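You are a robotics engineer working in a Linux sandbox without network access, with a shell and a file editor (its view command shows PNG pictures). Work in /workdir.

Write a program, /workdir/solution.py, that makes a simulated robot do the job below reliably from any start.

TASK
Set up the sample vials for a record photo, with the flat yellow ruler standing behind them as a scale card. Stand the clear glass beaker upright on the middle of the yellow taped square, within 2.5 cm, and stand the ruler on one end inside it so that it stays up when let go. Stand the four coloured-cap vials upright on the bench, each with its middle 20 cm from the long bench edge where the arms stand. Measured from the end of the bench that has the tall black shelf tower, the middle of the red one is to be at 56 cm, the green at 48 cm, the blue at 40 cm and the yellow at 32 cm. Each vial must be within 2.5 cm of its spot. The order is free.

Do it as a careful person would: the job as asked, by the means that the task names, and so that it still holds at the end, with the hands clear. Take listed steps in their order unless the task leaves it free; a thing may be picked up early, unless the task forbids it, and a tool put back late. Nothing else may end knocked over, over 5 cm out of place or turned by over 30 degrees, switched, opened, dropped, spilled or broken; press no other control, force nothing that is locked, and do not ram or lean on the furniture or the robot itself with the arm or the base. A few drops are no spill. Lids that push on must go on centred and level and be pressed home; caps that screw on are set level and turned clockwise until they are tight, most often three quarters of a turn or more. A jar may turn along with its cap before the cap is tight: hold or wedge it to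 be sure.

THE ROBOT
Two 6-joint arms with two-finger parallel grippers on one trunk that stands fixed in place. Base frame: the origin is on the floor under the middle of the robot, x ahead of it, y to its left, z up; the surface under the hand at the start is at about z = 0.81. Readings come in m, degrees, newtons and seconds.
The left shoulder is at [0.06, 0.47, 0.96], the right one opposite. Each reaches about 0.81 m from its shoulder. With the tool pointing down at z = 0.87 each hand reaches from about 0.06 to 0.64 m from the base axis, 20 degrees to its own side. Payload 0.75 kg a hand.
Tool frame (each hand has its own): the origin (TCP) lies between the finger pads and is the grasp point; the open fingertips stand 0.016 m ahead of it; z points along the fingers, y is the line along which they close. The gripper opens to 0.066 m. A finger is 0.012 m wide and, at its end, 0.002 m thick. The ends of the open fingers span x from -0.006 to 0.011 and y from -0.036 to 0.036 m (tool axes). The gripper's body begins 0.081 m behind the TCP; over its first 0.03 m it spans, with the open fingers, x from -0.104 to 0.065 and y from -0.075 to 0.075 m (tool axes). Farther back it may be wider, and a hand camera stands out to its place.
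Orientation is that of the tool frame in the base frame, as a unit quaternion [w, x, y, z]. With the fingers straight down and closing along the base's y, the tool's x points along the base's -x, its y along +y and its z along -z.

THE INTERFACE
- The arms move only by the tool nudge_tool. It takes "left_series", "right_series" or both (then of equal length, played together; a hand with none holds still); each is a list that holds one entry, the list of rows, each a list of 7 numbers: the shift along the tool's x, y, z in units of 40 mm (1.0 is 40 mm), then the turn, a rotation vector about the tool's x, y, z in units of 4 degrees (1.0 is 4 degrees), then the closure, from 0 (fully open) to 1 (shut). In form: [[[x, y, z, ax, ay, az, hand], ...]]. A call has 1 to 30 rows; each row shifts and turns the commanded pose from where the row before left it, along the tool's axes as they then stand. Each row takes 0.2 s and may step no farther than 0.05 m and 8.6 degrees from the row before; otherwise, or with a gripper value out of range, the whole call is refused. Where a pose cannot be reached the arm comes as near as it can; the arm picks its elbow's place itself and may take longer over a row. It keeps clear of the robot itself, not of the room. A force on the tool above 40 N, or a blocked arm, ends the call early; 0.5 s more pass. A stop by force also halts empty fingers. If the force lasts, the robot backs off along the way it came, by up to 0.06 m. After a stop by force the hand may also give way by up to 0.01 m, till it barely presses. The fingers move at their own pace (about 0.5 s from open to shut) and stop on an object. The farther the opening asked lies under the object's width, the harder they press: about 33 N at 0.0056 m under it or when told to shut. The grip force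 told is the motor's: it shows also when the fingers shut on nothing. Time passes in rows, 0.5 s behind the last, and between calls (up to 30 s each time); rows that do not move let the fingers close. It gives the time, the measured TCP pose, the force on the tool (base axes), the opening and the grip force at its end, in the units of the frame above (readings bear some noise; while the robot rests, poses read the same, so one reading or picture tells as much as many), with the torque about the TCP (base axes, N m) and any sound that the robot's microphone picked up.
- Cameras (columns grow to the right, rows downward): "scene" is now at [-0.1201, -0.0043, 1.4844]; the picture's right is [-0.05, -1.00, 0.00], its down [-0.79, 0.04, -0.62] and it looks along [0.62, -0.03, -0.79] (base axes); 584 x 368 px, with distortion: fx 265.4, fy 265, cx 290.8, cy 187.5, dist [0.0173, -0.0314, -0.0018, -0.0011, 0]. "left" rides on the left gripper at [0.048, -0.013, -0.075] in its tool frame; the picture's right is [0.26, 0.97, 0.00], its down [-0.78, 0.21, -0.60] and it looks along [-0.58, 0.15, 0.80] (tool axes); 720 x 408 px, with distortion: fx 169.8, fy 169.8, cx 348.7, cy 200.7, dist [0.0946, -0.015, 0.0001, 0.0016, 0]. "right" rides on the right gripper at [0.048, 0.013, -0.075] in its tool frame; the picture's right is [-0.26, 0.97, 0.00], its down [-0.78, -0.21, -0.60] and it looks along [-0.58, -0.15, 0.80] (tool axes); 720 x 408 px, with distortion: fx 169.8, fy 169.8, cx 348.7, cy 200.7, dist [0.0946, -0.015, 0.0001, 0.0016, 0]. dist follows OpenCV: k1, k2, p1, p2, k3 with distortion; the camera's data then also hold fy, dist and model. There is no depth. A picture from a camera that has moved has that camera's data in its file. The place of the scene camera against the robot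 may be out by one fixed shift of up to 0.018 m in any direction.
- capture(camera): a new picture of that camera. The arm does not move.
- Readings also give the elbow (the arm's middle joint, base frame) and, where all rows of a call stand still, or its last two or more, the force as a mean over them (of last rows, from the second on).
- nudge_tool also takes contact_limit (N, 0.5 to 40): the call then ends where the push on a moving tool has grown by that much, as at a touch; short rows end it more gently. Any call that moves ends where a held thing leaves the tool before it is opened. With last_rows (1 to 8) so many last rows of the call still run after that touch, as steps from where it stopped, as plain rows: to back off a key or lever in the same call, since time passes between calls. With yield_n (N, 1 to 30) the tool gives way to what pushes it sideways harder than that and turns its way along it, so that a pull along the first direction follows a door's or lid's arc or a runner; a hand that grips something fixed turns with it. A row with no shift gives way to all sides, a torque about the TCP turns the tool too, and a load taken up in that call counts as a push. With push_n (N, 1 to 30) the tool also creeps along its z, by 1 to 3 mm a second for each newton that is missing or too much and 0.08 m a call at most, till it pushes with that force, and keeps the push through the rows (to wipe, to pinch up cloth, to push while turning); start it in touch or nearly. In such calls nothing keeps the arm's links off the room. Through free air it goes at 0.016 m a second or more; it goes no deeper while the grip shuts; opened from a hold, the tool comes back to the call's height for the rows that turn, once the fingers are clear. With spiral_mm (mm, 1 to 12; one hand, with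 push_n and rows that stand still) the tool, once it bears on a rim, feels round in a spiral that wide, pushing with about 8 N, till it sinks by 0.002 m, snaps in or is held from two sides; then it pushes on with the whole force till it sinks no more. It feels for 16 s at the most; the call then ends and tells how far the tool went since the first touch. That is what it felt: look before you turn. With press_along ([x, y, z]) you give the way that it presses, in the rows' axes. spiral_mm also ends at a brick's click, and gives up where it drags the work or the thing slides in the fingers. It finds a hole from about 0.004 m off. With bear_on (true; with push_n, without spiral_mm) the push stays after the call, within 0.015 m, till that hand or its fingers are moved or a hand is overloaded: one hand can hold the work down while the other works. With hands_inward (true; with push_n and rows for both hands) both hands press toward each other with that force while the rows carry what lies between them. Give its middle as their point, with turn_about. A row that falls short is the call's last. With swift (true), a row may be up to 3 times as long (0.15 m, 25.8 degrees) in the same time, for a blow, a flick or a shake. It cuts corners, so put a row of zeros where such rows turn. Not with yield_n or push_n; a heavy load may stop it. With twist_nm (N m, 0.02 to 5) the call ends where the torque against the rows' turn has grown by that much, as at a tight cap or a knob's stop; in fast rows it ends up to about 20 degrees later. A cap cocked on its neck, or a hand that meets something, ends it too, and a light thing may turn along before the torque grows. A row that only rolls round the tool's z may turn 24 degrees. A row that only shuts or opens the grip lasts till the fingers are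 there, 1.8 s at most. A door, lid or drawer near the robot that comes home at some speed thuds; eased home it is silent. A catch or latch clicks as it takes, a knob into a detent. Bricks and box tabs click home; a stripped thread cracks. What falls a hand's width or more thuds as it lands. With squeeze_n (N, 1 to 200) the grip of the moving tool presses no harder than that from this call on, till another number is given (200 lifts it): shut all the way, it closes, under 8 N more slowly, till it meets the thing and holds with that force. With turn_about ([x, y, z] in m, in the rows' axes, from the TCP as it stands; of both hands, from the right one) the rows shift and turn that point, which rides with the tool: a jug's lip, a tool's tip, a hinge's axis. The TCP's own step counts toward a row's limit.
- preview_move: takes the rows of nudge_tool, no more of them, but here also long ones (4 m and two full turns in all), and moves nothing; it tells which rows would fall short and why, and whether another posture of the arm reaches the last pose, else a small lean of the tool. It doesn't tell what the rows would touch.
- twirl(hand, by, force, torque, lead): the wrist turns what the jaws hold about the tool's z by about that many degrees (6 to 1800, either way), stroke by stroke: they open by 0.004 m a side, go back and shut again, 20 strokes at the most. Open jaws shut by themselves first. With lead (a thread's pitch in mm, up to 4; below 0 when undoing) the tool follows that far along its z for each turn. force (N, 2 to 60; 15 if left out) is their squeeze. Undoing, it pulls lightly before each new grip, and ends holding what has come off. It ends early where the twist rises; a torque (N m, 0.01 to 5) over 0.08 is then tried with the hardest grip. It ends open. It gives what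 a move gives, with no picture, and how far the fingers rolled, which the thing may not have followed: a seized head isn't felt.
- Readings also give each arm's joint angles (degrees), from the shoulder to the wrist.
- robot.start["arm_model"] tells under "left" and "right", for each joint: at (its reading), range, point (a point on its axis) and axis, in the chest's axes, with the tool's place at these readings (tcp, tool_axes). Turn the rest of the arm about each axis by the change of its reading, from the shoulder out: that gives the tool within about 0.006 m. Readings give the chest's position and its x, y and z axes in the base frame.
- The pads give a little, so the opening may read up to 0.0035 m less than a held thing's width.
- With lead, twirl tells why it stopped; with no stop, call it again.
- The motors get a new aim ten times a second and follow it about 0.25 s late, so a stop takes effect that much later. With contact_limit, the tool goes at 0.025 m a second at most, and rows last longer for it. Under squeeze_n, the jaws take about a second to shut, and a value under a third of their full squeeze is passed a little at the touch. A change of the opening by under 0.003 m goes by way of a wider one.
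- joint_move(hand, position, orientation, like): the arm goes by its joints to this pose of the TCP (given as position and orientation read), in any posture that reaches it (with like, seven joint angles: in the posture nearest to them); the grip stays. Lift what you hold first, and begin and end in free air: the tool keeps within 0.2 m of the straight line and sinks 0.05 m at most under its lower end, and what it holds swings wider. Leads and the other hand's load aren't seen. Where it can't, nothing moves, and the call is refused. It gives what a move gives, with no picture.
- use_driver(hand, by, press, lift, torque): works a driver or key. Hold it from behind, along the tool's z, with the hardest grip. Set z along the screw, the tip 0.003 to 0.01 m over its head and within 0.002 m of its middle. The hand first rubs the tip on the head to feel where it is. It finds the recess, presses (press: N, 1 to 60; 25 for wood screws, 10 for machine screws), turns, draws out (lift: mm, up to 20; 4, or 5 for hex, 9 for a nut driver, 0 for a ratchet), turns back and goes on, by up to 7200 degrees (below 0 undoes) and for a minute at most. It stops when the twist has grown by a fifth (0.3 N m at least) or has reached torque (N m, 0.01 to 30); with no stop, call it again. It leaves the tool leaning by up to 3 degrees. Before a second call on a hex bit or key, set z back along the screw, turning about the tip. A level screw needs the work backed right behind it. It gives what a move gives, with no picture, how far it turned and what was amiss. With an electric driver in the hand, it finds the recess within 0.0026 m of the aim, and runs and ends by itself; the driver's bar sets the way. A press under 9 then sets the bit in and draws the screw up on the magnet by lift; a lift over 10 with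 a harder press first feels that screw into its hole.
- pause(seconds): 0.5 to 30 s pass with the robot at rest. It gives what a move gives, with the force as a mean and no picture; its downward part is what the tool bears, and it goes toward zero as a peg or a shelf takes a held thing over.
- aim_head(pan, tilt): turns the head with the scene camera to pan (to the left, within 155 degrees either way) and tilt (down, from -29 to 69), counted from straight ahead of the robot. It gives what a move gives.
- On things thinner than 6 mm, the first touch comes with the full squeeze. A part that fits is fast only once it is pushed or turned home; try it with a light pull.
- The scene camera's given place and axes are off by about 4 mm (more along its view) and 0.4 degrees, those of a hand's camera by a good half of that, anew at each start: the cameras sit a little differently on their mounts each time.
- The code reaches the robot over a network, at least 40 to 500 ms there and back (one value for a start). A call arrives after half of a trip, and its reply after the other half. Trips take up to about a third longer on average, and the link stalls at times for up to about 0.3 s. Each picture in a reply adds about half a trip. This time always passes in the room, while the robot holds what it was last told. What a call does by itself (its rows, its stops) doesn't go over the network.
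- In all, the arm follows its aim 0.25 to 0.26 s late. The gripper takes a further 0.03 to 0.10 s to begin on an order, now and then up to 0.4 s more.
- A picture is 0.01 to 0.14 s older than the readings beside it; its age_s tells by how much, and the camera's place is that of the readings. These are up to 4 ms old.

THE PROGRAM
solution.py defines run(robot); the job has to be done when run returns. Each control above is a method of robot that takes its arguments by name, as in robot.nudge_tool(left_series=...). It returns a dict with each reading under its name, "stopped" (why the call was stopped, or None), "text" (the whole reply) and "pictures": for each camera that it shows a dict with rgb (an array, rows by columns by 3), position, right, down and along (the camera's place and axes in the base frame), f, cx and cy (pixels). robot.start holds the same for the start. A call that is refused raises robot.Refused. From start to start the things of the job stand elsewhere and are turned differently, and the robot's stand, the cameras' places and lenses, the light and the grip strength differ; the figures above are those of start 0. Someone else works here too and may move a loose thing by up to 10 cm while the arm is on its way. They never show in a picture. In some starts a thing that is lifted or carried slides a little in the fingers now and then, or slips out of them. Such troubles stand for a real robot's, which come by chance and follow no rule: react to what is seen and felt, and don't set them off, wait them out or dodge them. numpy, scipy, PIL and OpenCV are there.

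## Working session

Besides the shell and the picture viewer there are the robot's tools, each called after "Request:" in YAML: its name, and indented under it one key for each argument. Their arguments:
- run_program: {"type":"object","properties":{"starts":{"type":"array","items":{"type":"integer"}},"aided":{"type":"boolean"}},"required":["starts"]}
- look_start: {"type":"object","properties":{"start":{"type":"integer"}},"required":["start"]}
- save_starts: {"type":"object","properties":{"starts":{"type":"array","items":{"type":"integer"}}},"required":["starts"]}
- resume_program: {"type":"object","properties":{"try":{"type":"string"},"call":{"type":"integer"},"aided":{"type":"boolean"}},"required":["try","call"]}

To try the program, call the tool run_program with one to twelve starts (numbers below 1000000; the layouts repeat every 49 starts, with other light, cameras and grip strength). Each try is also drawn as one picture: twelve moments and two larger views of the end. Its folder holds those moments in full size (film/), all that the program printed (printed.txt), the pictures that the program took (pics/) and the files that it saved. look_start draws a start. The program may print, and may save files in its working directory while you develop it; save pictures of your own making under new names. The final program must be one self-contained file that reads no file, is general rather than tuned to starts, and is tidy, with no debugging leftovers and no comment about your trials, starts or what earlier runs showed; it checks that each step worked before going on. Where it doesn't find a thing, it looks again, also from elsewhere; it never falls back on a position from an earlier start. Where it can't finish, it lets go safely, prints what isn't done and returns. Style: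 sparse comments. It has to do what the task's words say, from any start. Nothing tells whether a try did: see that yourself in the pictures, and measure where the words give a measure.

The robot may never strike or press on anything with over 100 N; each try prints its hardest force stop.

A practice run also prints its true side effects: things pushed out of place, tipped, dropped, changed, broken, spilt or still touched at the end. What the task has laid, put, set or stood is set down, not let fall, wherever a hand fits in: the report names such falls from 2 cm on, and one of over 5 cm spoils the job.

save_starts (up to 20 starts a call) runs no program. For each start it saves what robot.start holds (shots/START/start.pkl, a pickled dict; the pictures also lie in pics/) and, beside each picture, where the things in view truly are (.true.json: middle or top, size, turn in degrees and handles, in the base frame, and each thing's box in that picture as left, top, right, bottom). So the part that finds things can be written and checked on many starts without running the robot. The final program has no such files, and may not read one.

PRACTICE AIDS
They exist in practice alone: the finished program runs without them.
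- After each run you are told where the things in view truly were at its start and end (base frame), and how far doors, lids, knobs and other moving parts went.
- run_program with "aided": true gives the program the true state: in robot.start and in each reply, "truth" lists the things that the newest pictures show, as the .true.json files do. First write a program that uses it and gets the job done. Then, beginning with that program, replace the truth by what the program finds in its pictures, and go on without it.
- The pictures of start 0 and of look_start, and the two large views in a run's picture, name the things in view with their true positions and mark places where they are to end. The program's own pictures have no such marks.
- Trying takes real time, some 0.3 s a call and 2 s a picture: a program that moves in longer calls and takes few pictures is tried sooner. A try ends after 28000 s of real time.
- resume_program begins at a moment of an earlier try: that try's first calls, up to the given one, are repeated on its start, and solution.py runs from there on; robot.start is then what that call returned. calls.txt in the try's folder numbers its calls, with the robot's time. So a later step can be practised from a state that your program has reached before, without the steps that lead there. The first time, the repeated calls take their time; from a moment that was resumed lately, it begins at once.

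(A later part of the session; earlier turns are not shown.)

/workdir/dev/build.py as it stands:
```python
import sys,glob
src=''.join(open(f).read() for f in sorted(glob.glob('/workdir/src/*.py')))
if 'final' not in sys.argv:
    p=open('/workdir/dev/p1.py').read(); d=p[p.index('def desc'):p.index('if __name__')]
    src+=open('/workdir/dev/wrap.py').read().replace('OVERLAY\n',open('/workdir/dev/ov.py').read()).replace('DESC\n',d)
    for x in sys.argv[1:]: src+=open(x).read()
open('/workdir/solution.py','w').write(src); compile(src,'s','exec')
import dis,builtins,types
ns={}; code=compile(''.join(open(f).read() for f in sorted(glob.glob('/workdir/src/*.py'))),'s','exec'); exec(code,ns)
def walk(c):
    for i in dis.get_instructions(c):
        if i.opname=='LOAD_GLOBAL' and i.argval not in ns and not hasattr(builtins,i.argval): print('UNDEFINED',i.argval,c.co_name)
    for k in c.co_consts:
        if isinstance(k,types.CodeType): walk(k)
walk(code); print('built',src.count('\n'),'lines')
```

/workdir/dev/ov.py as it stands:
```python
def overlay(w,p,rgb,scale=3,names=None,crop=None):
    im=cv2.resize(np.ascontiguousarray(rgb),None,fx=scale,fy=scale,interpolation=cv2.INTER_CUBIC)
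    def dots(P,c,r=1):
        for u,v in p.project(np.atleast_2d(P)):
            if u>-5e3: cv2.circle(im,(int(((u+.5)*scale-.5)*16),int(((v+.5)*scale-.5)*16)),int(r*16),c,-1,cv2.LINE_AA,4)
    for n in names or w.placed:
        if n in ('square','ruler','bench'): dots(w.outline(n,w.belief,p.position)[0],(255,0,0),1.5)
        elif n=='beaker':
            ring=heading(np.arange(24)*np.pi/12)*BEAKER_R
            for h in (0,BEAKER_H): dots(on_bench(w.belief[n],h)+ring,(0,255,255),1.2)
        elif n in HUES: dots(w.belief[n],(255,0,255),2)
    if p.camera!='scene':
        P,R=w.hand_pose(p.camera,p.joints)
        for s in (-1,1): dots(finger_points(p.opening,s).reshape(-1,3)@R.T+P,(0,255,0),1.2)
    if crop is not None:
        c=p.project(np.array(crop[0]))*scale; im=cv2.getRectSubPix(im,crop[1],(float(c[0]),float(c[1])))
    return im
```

Request:
run_program:
  starts: [40,41,42,43,44,45,46,47,48]

```text
start 40: the program ran to its end; ended at 458 s after 205 calls; force stops 0; side effects: none; picture: runs/039_start40/film.png
truly, at the start (base frame, m): sample vial middle [0.368, 0.336, 0.833], turned -17.0 degrees; black bench top [0.638, 0.265, 0.81], turned -90.0 degrees; sample vial middle [0.457, 0.292, 0.833], turned -76.0 degrees; lab beaker middle [0.604, -0.118, 0.857], turned -2.0 degrees; yellow taped square top [0.592, 0.09, 0.81], turned -90.0 degrees; ruler middle [0.336, 0.155, 0.811], turned 110.0 degrees; sample vial middle [0.399, -0.145, 0.833], turned -53.0 degrees; sample vial middle [0.443, -0.129, 0.833], turned -156.0 degrees; microplate lid middle [0.551, 0.24, 0.823], turned -90.0 degrees; microplate middle [0.551, 0.24, 0.817], turned -90.0 degrees; vial rack middle [0.564, 0.41, 0.824], turned -90.0 degrees
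truly, at the end (base frame, m): sample vial middle [0.489, 0.214, 0.833], turned -22.0 degrees; black bench top [0.638, 0.265, 0.81], turned -90.0 degrees; sample vial middle [0.484, 0.138, 0.833], turned -90.0 degrees; lab beaker middle [0.585, 0.094, 0.857], turned 23.0 degrees; yellow taped square top [0.592, 0.09, 0.81], turned -90.0 degrees; ruler middle [0.636, 0.081, 0.952], turned 165.0 degrees; sample vial middle [0.486, 0.058, 0.833], turned -22.0 degrees; sample vial middle [0.486, -0.02, 0.833], turned -127.0 degrees; vial rack middle [0.564, 0.41, 0.824], turned -90.0 degrees; microplate lid middle [0.551, 0.24, 0.823], turned -90.0 degrees; microplate middle [0.551, 0.24, 0.817], turned -90.0 degrees; microplate middle [0.559, 0.585, 0.817], turned -88.0 degrees
truly, parts that move: front clamp jaw slides from -1 (shut) to 3 (open) mm: -1.1 at the start, -1.1 to -1.1 on the way, -1.1 at the end; rear clamp jaw slides from -1 (shut) to 3 (open) mm: -1.1 at the start, -1.1 to -1.1 on the way, -1.1 at the end; clamp valve turns from 0 (shut) to 90 (open) degrees: 0 at the start, 0 to 0 on the way, 0 at the end; air pump switch turns from 0 (shut) to 90 (open) degrees: 0 at the start, 0 to 0 on the way, 0 at the end
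beaker: it is not where it was
everything is in place

start 41: the program ran to its end; ended at 365 s after 175 calls; force stops 0; side effects: none; picture: runs/039_start41/film.png
truly, at the start (base frame, m): sample vial middle [0.358, 0.259, 0.833], turned 72.0 degrees; black bench top [0.588, 0.215, 0.81], turned -90.0 degrees; sample vial middle [0.448, 0.263, 0.833], turned -17.0 degrees; lab beaker middle [0.488, -0.106, 0.857], turned 88.0 degrees; yellow taped square top [0.542, 0.04, 0.81], turned -90.0 degrees; ruler middle [0.315, 0.021, 0.811], turned 82.0 degrees; sample vial middle [0.365, -0.208, 0.833], turned 130.0 degrees; sample vial middle [0.422, -0.22, 0.833], turned -18.0 degrees; microplate lid middle [0.542, 0.153, 0.823], turned -90.0 degrees; microplate middle [0.542, 0.153, 0.817], turned -90.0 degrees; vial rack middle [0.555, 0.323, 0.824], turned -90.0 degrees
truly, at the end (base frame, m): sample vial middle [0.438, 0.163, 0.833], turned 57.0 degrees; black bench top [0.588, 0.215, 0.81], turned -90.0 degrees; sample vial middle [0.438, 0.084, 0.833], turned -35.0 degrees; lab beaker middle [0.541, 0.031, 0.857], turned 94.0 degrees; yellow taped square top [0.542, 0.04, 0.81], turned -90.0 degrees; ruler middle [0.589, 0.019, 0.952], turned 164.0 degrees; sample vial middle [0.437, 0.007, 0.833], turned 167.0 degrees; sample vial middle [0.435, -0.075, 0.833], turned -7.0 degrees; vial rack middle [0.555, 0.323, 0.824], turned -90.0 degrees; microplate middle [0.55, 0.498, 0.817], turned -88.0 degrees; twenty gram test weight middle [0.55, 0.639, 0.827], turned -90.0 degrees; microplate lid middle [0.542, 0.153, 0.823], turned -90.0 degrees; fifty gram test weight middle [0.55, 0.67, 0.831], turned -90.0 degrees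; microplate middle [0.542, 0.153, 0.817], turned -90.0 degrees; test weight stand middle [0.55, 0.673, 0.818], turned -90.0 degrees
truly, parts that move: front clamp jaw slides from -1 (shut) to 3 (open) mm: -1.1 at the start, -1.1 to -1.1 on the way, -1.1 at the end; rear clamp jaw slides from -1 (shut) to 3 (open) mm: -1.1 at the start, -1.1 to -1.1 on the way, -1.1 at the end; clamp valve turns from 0 (shut) to 90 (open) degrees: 0 at the start, 0 to 0 on the way, 0 at the end; air pump switch turns from 0 (shut) to 90 (open) degrees: 0 at the start, 0 to 0 on the way, 0 at the end; emergency stop slides from 0 (shut) to 6 (open) mm: 0 at the start, 0 to 0 on the way, 0 at the end
ruler: the left arm was stopped: stopped in row 9 (left hand): the held thing left the tool; the commanded pose is now the measured one
everything is in place

start 42: the program ran to its end; ended at 389 s after 182 calls; force stops 0; side effects: none; picture: runs/039_start42/film.png
truly, at the start (base frame, m): sample vial middle [0.399, 0.28, 0.833], turned 68.0 degrees; black bench top [0.588, 0.265, 0.81], turned -90.0 degrees; sample vial middle [0.492, 0.287, 0.833], turned 123.0 degrees; lab beaker middle [0.558, -0.037, 0.857], turned -114.0 degrees; yellow taped square top [0.542, 0.09, 0.81], turned -90.0 degrees; ruler middle [0.315, 0.036, 0.811], turned -101.0 degrees; sample vial middle [0.383, -0.148, 0.833], turned -46.0 degrees; sample vial middle [0.457, -0.161, 0.833], turned -82.0 degrees; microplate lid middle [0.578, 0.24, 0.823], turned -90.0 degrees; microplate middle [0.578, 0.24, 0.817], turned -90.0 degrees
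truly, at the end (base frame, m): sample vial middle [0.439, 0.215, 0.833], turned 47.0 degrees; black bench top [0.588, 0.265, 0.81], turned -90.0 degrees; sample vial middle [0.439, 0.136, 0.833], turned 104.0 degrees; lab beaker middle [0.546, 0.096, 0.857], turned -57.0 degrees; yellow taped square top [0.542, 0.09, 0.81], turned -90.0 degrees; ruler middle [0.597, 0.088, 0.952], turned -7.0 degrees; sample vial middle [0.436, 0.055, 0.833], turned -15.0 degrees; sample vial middle [0.438, -0.023, 0.833], turned -56.0 degrees; vial rack middle [0.591, 0.41, 0.824], turned -90.0 degrees; microplate lid middle [0.578, 0.24, 0.823], turned -90.0 degrees; microplate middle [0.578, 0.24, 0.817], turned -90.0 degrees; microplate middle [0.586, 0.585, 0.817], turned -88.0 degrees
truly, parts that move: front clamp jaw slides from -1 (shut) to 3 (open) mm: -1.1 at the start, -1.1 to -1.1 on the way, -1.1 at the end; rear clamp jaw slides from -1 (shut) to 3 (open) mm: -1.1 at the start, -1.1 to -1.1 on the way, -1.1 at the end; clamp valve turns from 0 (shut) to 90 (open) degrees: 0 at the start, 0 to 0 on the way, 0 at the end; emergency stop slides from 0 (shut) to 6 (open) mm: 0 at the start, 0 to 0 on the way, 0 at the end; air pump switch turns from 0 (shut) to 90 (open) degrees: 0 at the start, 0 to 0 on the way, 0 at the end
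everything is in place

start 43: the program ran to its end; ended at 341 s after 158 calls; force stops 0; side effects: none; picture: runs/039_start43/film.png
truly, at the start (base frame, m): sample vial middle [0.334, 0.244, 0.833], turned 147.0 degrees; black bench top [0.588, 0.215, 0.81], turned -90.0 degrees; sample vial middle [0.401, 0.197, 0.833], turned 4.0 degrees; lab beaker middle [0.598, -0.064, 0.857], turned -41.0 degrees; yellow taped square top [0.542, 0.04, 0.81], turned -90.0 degrees; ruler middle [0.279, 0.066, 0.811], turned -80.0 degrees; sample vial middle [0.301, -0.219, 0.833], turned 4.0 degrees; sample vial middle [0.373, -0.206, 0.833], turned -59.0 degrees; microplate lid middle [0.5, 0.19, 0.823], turned -90.0 degrees; microplate middle [0.5, 0.19, 0.817], turned -90.0 degrees; vial rack middle [0.513, 0.36, 0.824], turned -90.0 degrees
truly, at the end (base frame, m): sample vial middle [0.435, 0.168, 0.833], turned 171.0 degrees; black bench top [0.588, 0.215, 0.81], turned -90.0 degrees; sample vial middle [0.433, 0.086, 0.833], turned -3.0 degrees; lab beaker middle [0.549, 0.048, 0.857], turned -14.0 degrees; yellow taped square top [0.542, 0.04, 0.81], turned -90.0 degrees; ruler middle [0.6, 0.034, 0.951], turned -15.0 degrees; sample vial middle [0.436, 0.009, 0.833], turned 33.0 degrees; sample vial middle [0.437, -0.072, 0.833], turned -52.0 degrees; vial rack middle [0.513, 0.36, 0.824], turned -90.0 degrees; microplate middle [0.508, 0.535, 0.817], turned -88.0 degrees; microplate lid middle [0.5, 0.19, 0.823], turned -90.0 degrees; microplate middle [0.5, 0.19, 0.817], turned -90.0 degrees; twenty gram test weight middle [0.508, 0.676, 0.827], turned -90.0 degrees; test weight stand middle [0.508, 0.71, 0.818], turned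 -90.0 degrees
truly, parts that move: front clamp jaw slides from -1 (shut) to 3 (open) mm: -1.1 at the start, -1.1 to -1.1 on the way, -1.1 at the end; rear clamp jaw slides from -1 (shut) to 3 (open) mm: -1.1 at the start, -1.1 to -1.1 on the way, -1.1 at the end; clamp valve turns from 0 (shut) to 90 (open) degrees: 0 at the start, 0 to 0 on the way, 0 at the end
everything is in place

start 44: the program ran to its end; ended at 364 s after 174 calls; force stops 0; side effects: none; picture: runs/039_start44/film.png
truly, at the start (base frame, m): sample vial middle [0.456, 0.194, 0.833], turned -90.0 degrees; black bench top [0.588, 0.165, 0.81], turned -90.0 degrees; sample vial middle [0.526, 0.184, 0.833], turned -5.0 degrees; lab beaker middle [0.66, -0.283, 0.857], turned 120.0 degrees; yellow taped square top [0.542, -0.01, 0.81], turned -90.0 degrees; ruler middle [0.374, -0.009, 0.811], turned -84.0 degrees; sample vial middle [0.42, -0.211, 0.833], turned 177.0 degrees; sample vial middle [0.51, -0.228, 0.833], turned -173.0 degrees; microplate lid middle [0.602, 0.14, 0.823], turned -90.0 degrees; microplate middle [0.602, 0.14, 0.817], turned -90.0 degrees
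truly, at the end (base frame, m): sample vial middle [0.438, 0.112, 0.833], turned -98.0 degrees; black bench top [0.588, 0.165, 0.81], turned -90.0 degrees; sample vial middle [0.437, 0.035, 0.833], turned -21.0 degrees; lab beaker middle [0.543, -0.013, 0.857], turned 152.0 degrees; yellow taped square top [0.542, -0.01, 0.81], turned -90.0 degrees; ruler middle [0.587, 0.01, 0.951], turned -153.0 degrees; sample vial middle [0.437, -0.042, 0.833], turned -169.0 degrees; sample vial middle [0.435, -0.122, 0.833], turned -158.0 degrees; microplate middle [0.61, 0.485, 0.817], turned -88.0 degrees; vial rack middle [0.615, 0.31, 0.824], turned -90.0 degrees
truly, parts that move: front clamp jaw slides from -1 (shut) to 3 (open) mm: -1.1 at the start, -1.1 to -1.1 on the way, -1.1 at the end; rear clamp jaw slides from -1 (shut) to 3 (open) mm: -1.1 at the start, -1.1 to -1.1 on the way, -1.1 at the end; clamp valve turns from 0 (shut) to 90 (open) degrees: 0 at the start, 0 to 0 on the way, 0 at the end; emergency stop slides from 0 (shut) to 6 (open) mm: 0 at the start, 0 to 0 on the way, 0 at the end; air pump switch turns from 0 (shut) to 90 (open) degrees: 0 at the start, 0 to 0 on the way, 0 at the end
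ruler: it is not where it was
everything is in place

start 45: the program ran to its end; ended at 329 s after 158 calls; force stops 0; side effects: none; picture: runs/039_start45/film.png
truly, at the start (base frame, m): sample vial middle [0.394, 0.148, 0.833], turned 55.0 degrees; black bench top [0.588, 0.115, 0.81], turned -90.0 degrees; sample vial middle [0.48, 0.164, 0.833], turned -118.0 degrees; lab beaker middle [0.662, -0.125, 0.857], turned 44.0 degrees; yellow taped square top [0.542, -0.06, 0.81], turned -90.0 degrees; ruler middle [0.316, -0.024, 0.811], turned -103.0 degrees; sample vial middle [0.38, -0.327, 0.833], turned -140.0 degrees; sample vial middle [0.47, -0.321, 0.833], turned 104.0 degrees; microplate lid middle [0.568, 0.09, 0.823], turned -90.0 degrees; microplate middle [0.568, 0.09, 0.817], turned -90.0 degrees; vial rack middle [0.581, 0.26, 0.824], turned -90.0 degrees
truly, at the end (base frame, m): sample vial middle [0.436, 0.067, 0.833], turned 53.0 degrees; black bench top [0.588, 0.115, 0.81], turned -90.0 degrees; sample vial middle [0.435, -0.014, 0.833], turned -159.0 degrees; lab beaker middle [0.529, -0.068, 0.857], turned 54.0 degrees; yellow taped square top [0.542, -0.06, 0.81], turned -90.0 degrees; ruler middle [0.58, -0.06, 0.952], turned -173.0 degrees; sample vial middle [0.434, -0.094, 0.833], turned -97.0 degrees; sample vial middle [0.436, -0.173, 0.833], turned 121.0 degrees; microplate middle [0.576, 0.435, 0.817], turned -88.0 degrees; vial rack middle [0.581, 0.26, 0.824], turned -90.0 degrees; twenty gram test weight middle [0.576, 0.576, 0.827], turned -90.0 degrees; fifty gram test weight middle [0.576, 0.607, 0.831], turned -90.0 degrees; test weight stand middle [0.576, 0.61, 0.818], turned -90.0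 degrees; hundred gram test weight middle [0.576, 0.642, 0.835], turned -90.0 degrees; clamp valve middle [0.705, 0.418, 0.862], turned to 0.0 degrees (shut 0.0, open 90.0)
truly, parts that move: front clamp jaw slides from -1 (shut) to 3 (open) mm: -1.1 at the start, -1.1 to -1.1 on the way, -1.1 at the end; rear clamp jaw slides from -1 (shut) to 3 (open) mm: -1.1 at the start, -1.1 to -1.1 on the way, -1.1 at the end; clamp valve turns from 0 (shut) to 90 (open) degrees: 0 at the start, 0 to 0 on the way, 0 at the end; air pump switch turns from 0 (shut) to 90 (open) degrees: 0 at the start, 0 to 0 on the way, 0 at the end; emergency stop slides from 0 (shut) to 6 (open) mm: 0 at the start, 0 to 0 on the way, 0 at the end
everything is in place

start 46: the program ran to its end; ended at 416 s after 198 calls; force stops 0; side effects: none; picture: runs/039_start46/film.png
truly, at the start (base frame, m): sample vial middle [0.458, 0.238, 0.833], turned 5.0 degrees; black bench top [0.638, 0.215, 0.81], turned -90.0 degrees; sample vial middle [0.534, 0.236, 0.833], turned 31.0 degrees; lab beaker middle [0.622, -0.092, 0.857], turned -13.0 degrees; yellow taped square top [0.592, 0.04, 0.81], turned -90.0 degrees; ruler middle [0.387, 0.073, 0.811], turned -94.0 degrees; sample vial middle [0.456, -0.171, 0.833], turned 84.0 degrees; sample vial middle [0.535, -0.154, 0.833], turned 42.0 degrees; microplate lid middle [0.644, 0.19, 0.823], turned -90.0 degrees; microplate middle [0.644, 0.19, 0.817], turned -90.0 degrees
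truly, at the end (base frame, m): sample vial middle [0.486, 0.163, 0.833], turned 0.0 degrees; black bench top [0.638, 0.215, 0.81], turned -90.0 degrees; sample vial middle [0.487, 0.083, 0.833], turned 4.0 degrees; lab beaker middle [0.58, 0.043, 0.857], turned -51.0 degrees; yellow taped square top [0.592, 0.04, 0.81], turned -90.0 degrees; ruler middle [0.63, 0.028, 0.951], turned -16.0 degrees; sample vial middle [0.485, 0.008, 0.833], turned 117.0 degrees; sample vial middle [0.485, -0.072, 0.833], turned 52.0 degrees; vial rack middle [0.657, 0.36, 0.824], turned -90.0 degrees
truly, parts that move: front clamp jaw slides from -1 (shut) to 3 (open) mm: -1.1 at the start, -1.1 to -1.1 on the way, -1.1 at the end; rear clamp jaw slides from -1 (shut) to 3 (open) mm: -1.1 at the start, -1.1 to -1.1 on the way, -1.1 at the end; clamp valve turns from 0 (shut) to 90 (open) degrees: 0 at the start, 0 to 0 on the way, 0 at the end; air pump switch turns from 0 (shut) to 90 (open) degrees: 0 at the start, 0 to 0 on the way, 0 at the end; emergency stop slides from 0 (shut) to 6 (open) mm: 0 at the start, 0 to 0 on the way, 0 at the end
everything is in place

start 47: the program ran to its end; ended at 352 s after 153 calls; force stops 0; side effects: none; picture: runs/039_start47/film.png
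truly, at the start (base frame, m): sample vial middle [0.391, 0.234, 0.833], turned 91.0 degrees; black bench top [0.588, 0.215, 0.81], turned -90.0 degrees; sample vial middle [0.437, 0.234, 0.833], turned 30.0 degrees; lab beaker middle [0.53, -0.065, 0.857], turned 164.0 degrees; yellow taped square top [0.542, 0.04, 0.81], turned -90.0 degrees; ruler middle [0.318, 0.07, 0.811], turned -117.0 degrees; sample vial middle [0.384, -0.176, 0.833], turned 171.0 degrees; sample vial middle [0.425, -0.196, 0.833], turned -168.0 degrees; microplate lid middle [0.542, 0.161, 0.823], turned -90.0 degrees; microplate middle [0.542, 0.161, 0.817], turned -90.0 degrees; vial rack middle [0.555, 0.331, 0.824], turned -90.0 degrees
truly, at the end (base frame, m): sample vial middle [0.435, 0.165, 0.833], turned 87.0 degrees; black bench top [0.588, 0.215, 0.81], turned -90.0 degrees; sample vial middle [0.437, 0.084, 0.833], turned -8.0 degrees; lab beaker middle [0.545, 0.032, 0.857], turned 141.0 degrees; yellow taped square top [0.542, 0.04, 0.81], turned -90.0 degrees; ruler middle [0.596, 0.021, 0.95], turned 168.0 degrees; sample vial middle [0.437, 0.004, 0.833], turned -143.0 degrees; sample vial middle [0.438, -0.075, 0.833], turned -157.0 degrees; vial rack middle [0.555, 0.331, 0.824], turned -90.0 degrees; microplate middle [0.55, 0.506, 0.817], turned -88.0 degrees; microplate lid middle [0.542, 0.161, 0.823], turned -90.0 degrees; twenty gram test weight middle [0.55, 0.647, 0.827], turned -90.0 degrees; microplate middle [0.542, 0.161, 0.817], turned -90.0 degrees
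truly, parts that move: front clamp jaw slides from -1 (shut) to 3 (open) mm: -1.1 at the start, -1.1 to -1.1 on the way, -1.1 at the end; rear clamp jaw slides from -1 (shut) to 3 (open) mm: -1.1 at the start, -1.1 to -1.1 on the way, -1.1 at the end; clamp valve turns from 0 (shut) to 90 (open) degrees: 0 at the start, 0 to 0 on the way, 0 at the end; air pump switch turns from 0 (shut) to 90 (open) degrees: 0 at the start, 0 to 0 on the way, 0 at the end; emergency stop slides from 0 (shut) to 6 (open) mm: 0 at the start, 0 to 0 on the way, 0 at the end
everything is in place

start 48: the program ran to its end; ended at 444 s after 187 calls; force stops 0; side effects: none; picture: runs/039_start48/film.png
truly, at the start (base frame, m): sample vial middle [0.333, 0.223, 0.833], turned -176.0 degrees; black bench top [0.588, 0.165, 0.81], turned -90.0 degrees; sample vial middle [0.404, 0.179, 0.833], turned -136.0 degrees; lab beaker middle [0.555, -0.298, 0.857], turned -142.0 degrees; yellow taped square top [0.542, -0.01, 0.81], turned -90.0 degrees; ruler middle [0.257, -0.022, 0.811], turned 90.0 degrees; sample vial middle [0.332, -0.243, 0.833], turned 146.0 degrees; sample vial middle [0.392, -0.261, 0.833], turned -107.0 degrees; microplate lid middle [0.512, 0.14, 0.823], turned -90.0 degrees; microplate middle [0.512, 0.14, 0.817], turned -90.0 degrees
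truly, at the end (base frame, m): sample vial middle [0.435, 0.116, 0.833], turned 171.0 degrees; black bench top [0.588, 0.165, 0.81], turned -90.0 degrees; sample vial middle [0.434, 0.035, 0.833], turned -169.0 degrees; lab beaker middle [0.542, -0.018, 0.857], turned -132.0 degrees; yellow taped square top [0.542, -0.01, 0.81], turned -90.0 degrees; ruler middle [0.584, 0.008, 0.952], turned 31.0 degrees; sample vial middle [0.437, -0.046, 0.833], turned -169.0 degrees; sample vial middle [0.439, -0.125, 0.833], turned -84.0 degrees; microplate middle [0.52, 0.485, 0.817], turned -88.0 degrees; vial rack middle [0.525, 0.31, 0.824], turned -90.0 degrees; twenty gram test weight middle [0.52, 0.626, 0.827], turned -90.0 degrees; fifty gram test weight middle [0.52, 0.657, 0.831], turned -90.0 degrees; test weight stand middle [0.52, 0.66, 0.818], turned -90.0 degrees; microplate lid middle [0.512, 0.14, 0.823], turned -90.0 degrees; hundred gram test weight middle [0.52, 0.692, 0.835], turned -90.0 degrees; microplate middle [0.512, 0.14, 0.817], turned -90.0 degrees
truly, parts that move: front clamp jaw slides from -1 (shut) to 3 (open) mm: -1.1 at the start, -1.1 to -1.1 on the way, -1.1 at the end; clamp valve turns from 0 (shut) to 90 (open) degrees: 0 at the start, 0 to 0 on the way, 0 at the end
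ruler: the right arm was stopped: stopped in row 7 (right hand): the held thing left the tool; the commanded pose is now the measured one
everything is in place
```

```bash
cd /workdir/dev; echo "
Job.ORDER=()
" > x13.py; python3 build.py x13.py
```

```text
built 1768 lines
```

Request:
run_program:
  starts: [35]
  aided: true

```text
start 35: the program ran to its end; ended at 16 s after 9 calls; force stops 0; side effects: none; picture: runs/040_start35/film.png
truly, at the start (base frame, m): sample vial middle [0.424, 0.188, 0.833], turned -153.0 degrees; black bench top [0.588, 0.115, 0.81], turned -90.0 degrees; sample vial middle [0.499, 0.14, 0.833], turned -104.0 degrees; lab beaker middle [0.67, -0.153, 0.857], turned 170.0 degrees; yellow taped square top [0.542, -0.06, 0.81], turned -90.0 degrees; ruler middle [0.36, -0.012, 0.811], turned 99.0 degrees; sample vial middle [0.424, -0.271, 0.833], turned -160.0 degrees; sample vial middle [0.492, -0.271, 0.833], turned -155.0 degrees; microplate lid middle [0.609, 0.09, 0.823], turned -90.0 degrees; microplate middle [0.609, 0.09, 0.817], turned -90.0 degrees
truly, at the end (base frame, m): sample vial middle [0.424, 0.188, 0.833], turned -153.0 degrees; black bench top [0.588, 0.115, 0.81], turned -90.0 degrees; sample vial middle [0.499, 0.14, 0.833], turned -104.0 degrees; lab beaker middle [0.67, -0.153, 0.857], turned 170.0 degrees; yellow taped square top [0.542, -0.06, 0.81], turned -90.0 degrees; ruler middle [0.36, -0.012, 0.811], turned 99.0 degrees; sample vial middle [0.424, -0.271, 0.833], turned -160.0 degrees; sample vial middle [0.492, -0.271, 0.833], turned -155.0 degrees; microplate middle [0.614, 0.436, 0.817], turned -91.0 degrees; vial rack middle [0.622, 0.26, 0.824], turned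 -90.0 degrees; twenty gram test weight middle [0.617, 0.576, 0.827], turned -90.0 degrees; fifty gram test weight middle [0.617, 0.607, 0.831], turned -90.0 degrees; test weight stand middle [0.617, 0.61, 0.818], turned -90.0 degrees
everything is in place
```

```bash
cd /workdir/dev; python3 build.py final; cmp ../solution.py /tmp/final_a.py && echo same; cp -r ../src /tmp/src_final_a
```

```text
built 1694 lines
same
```

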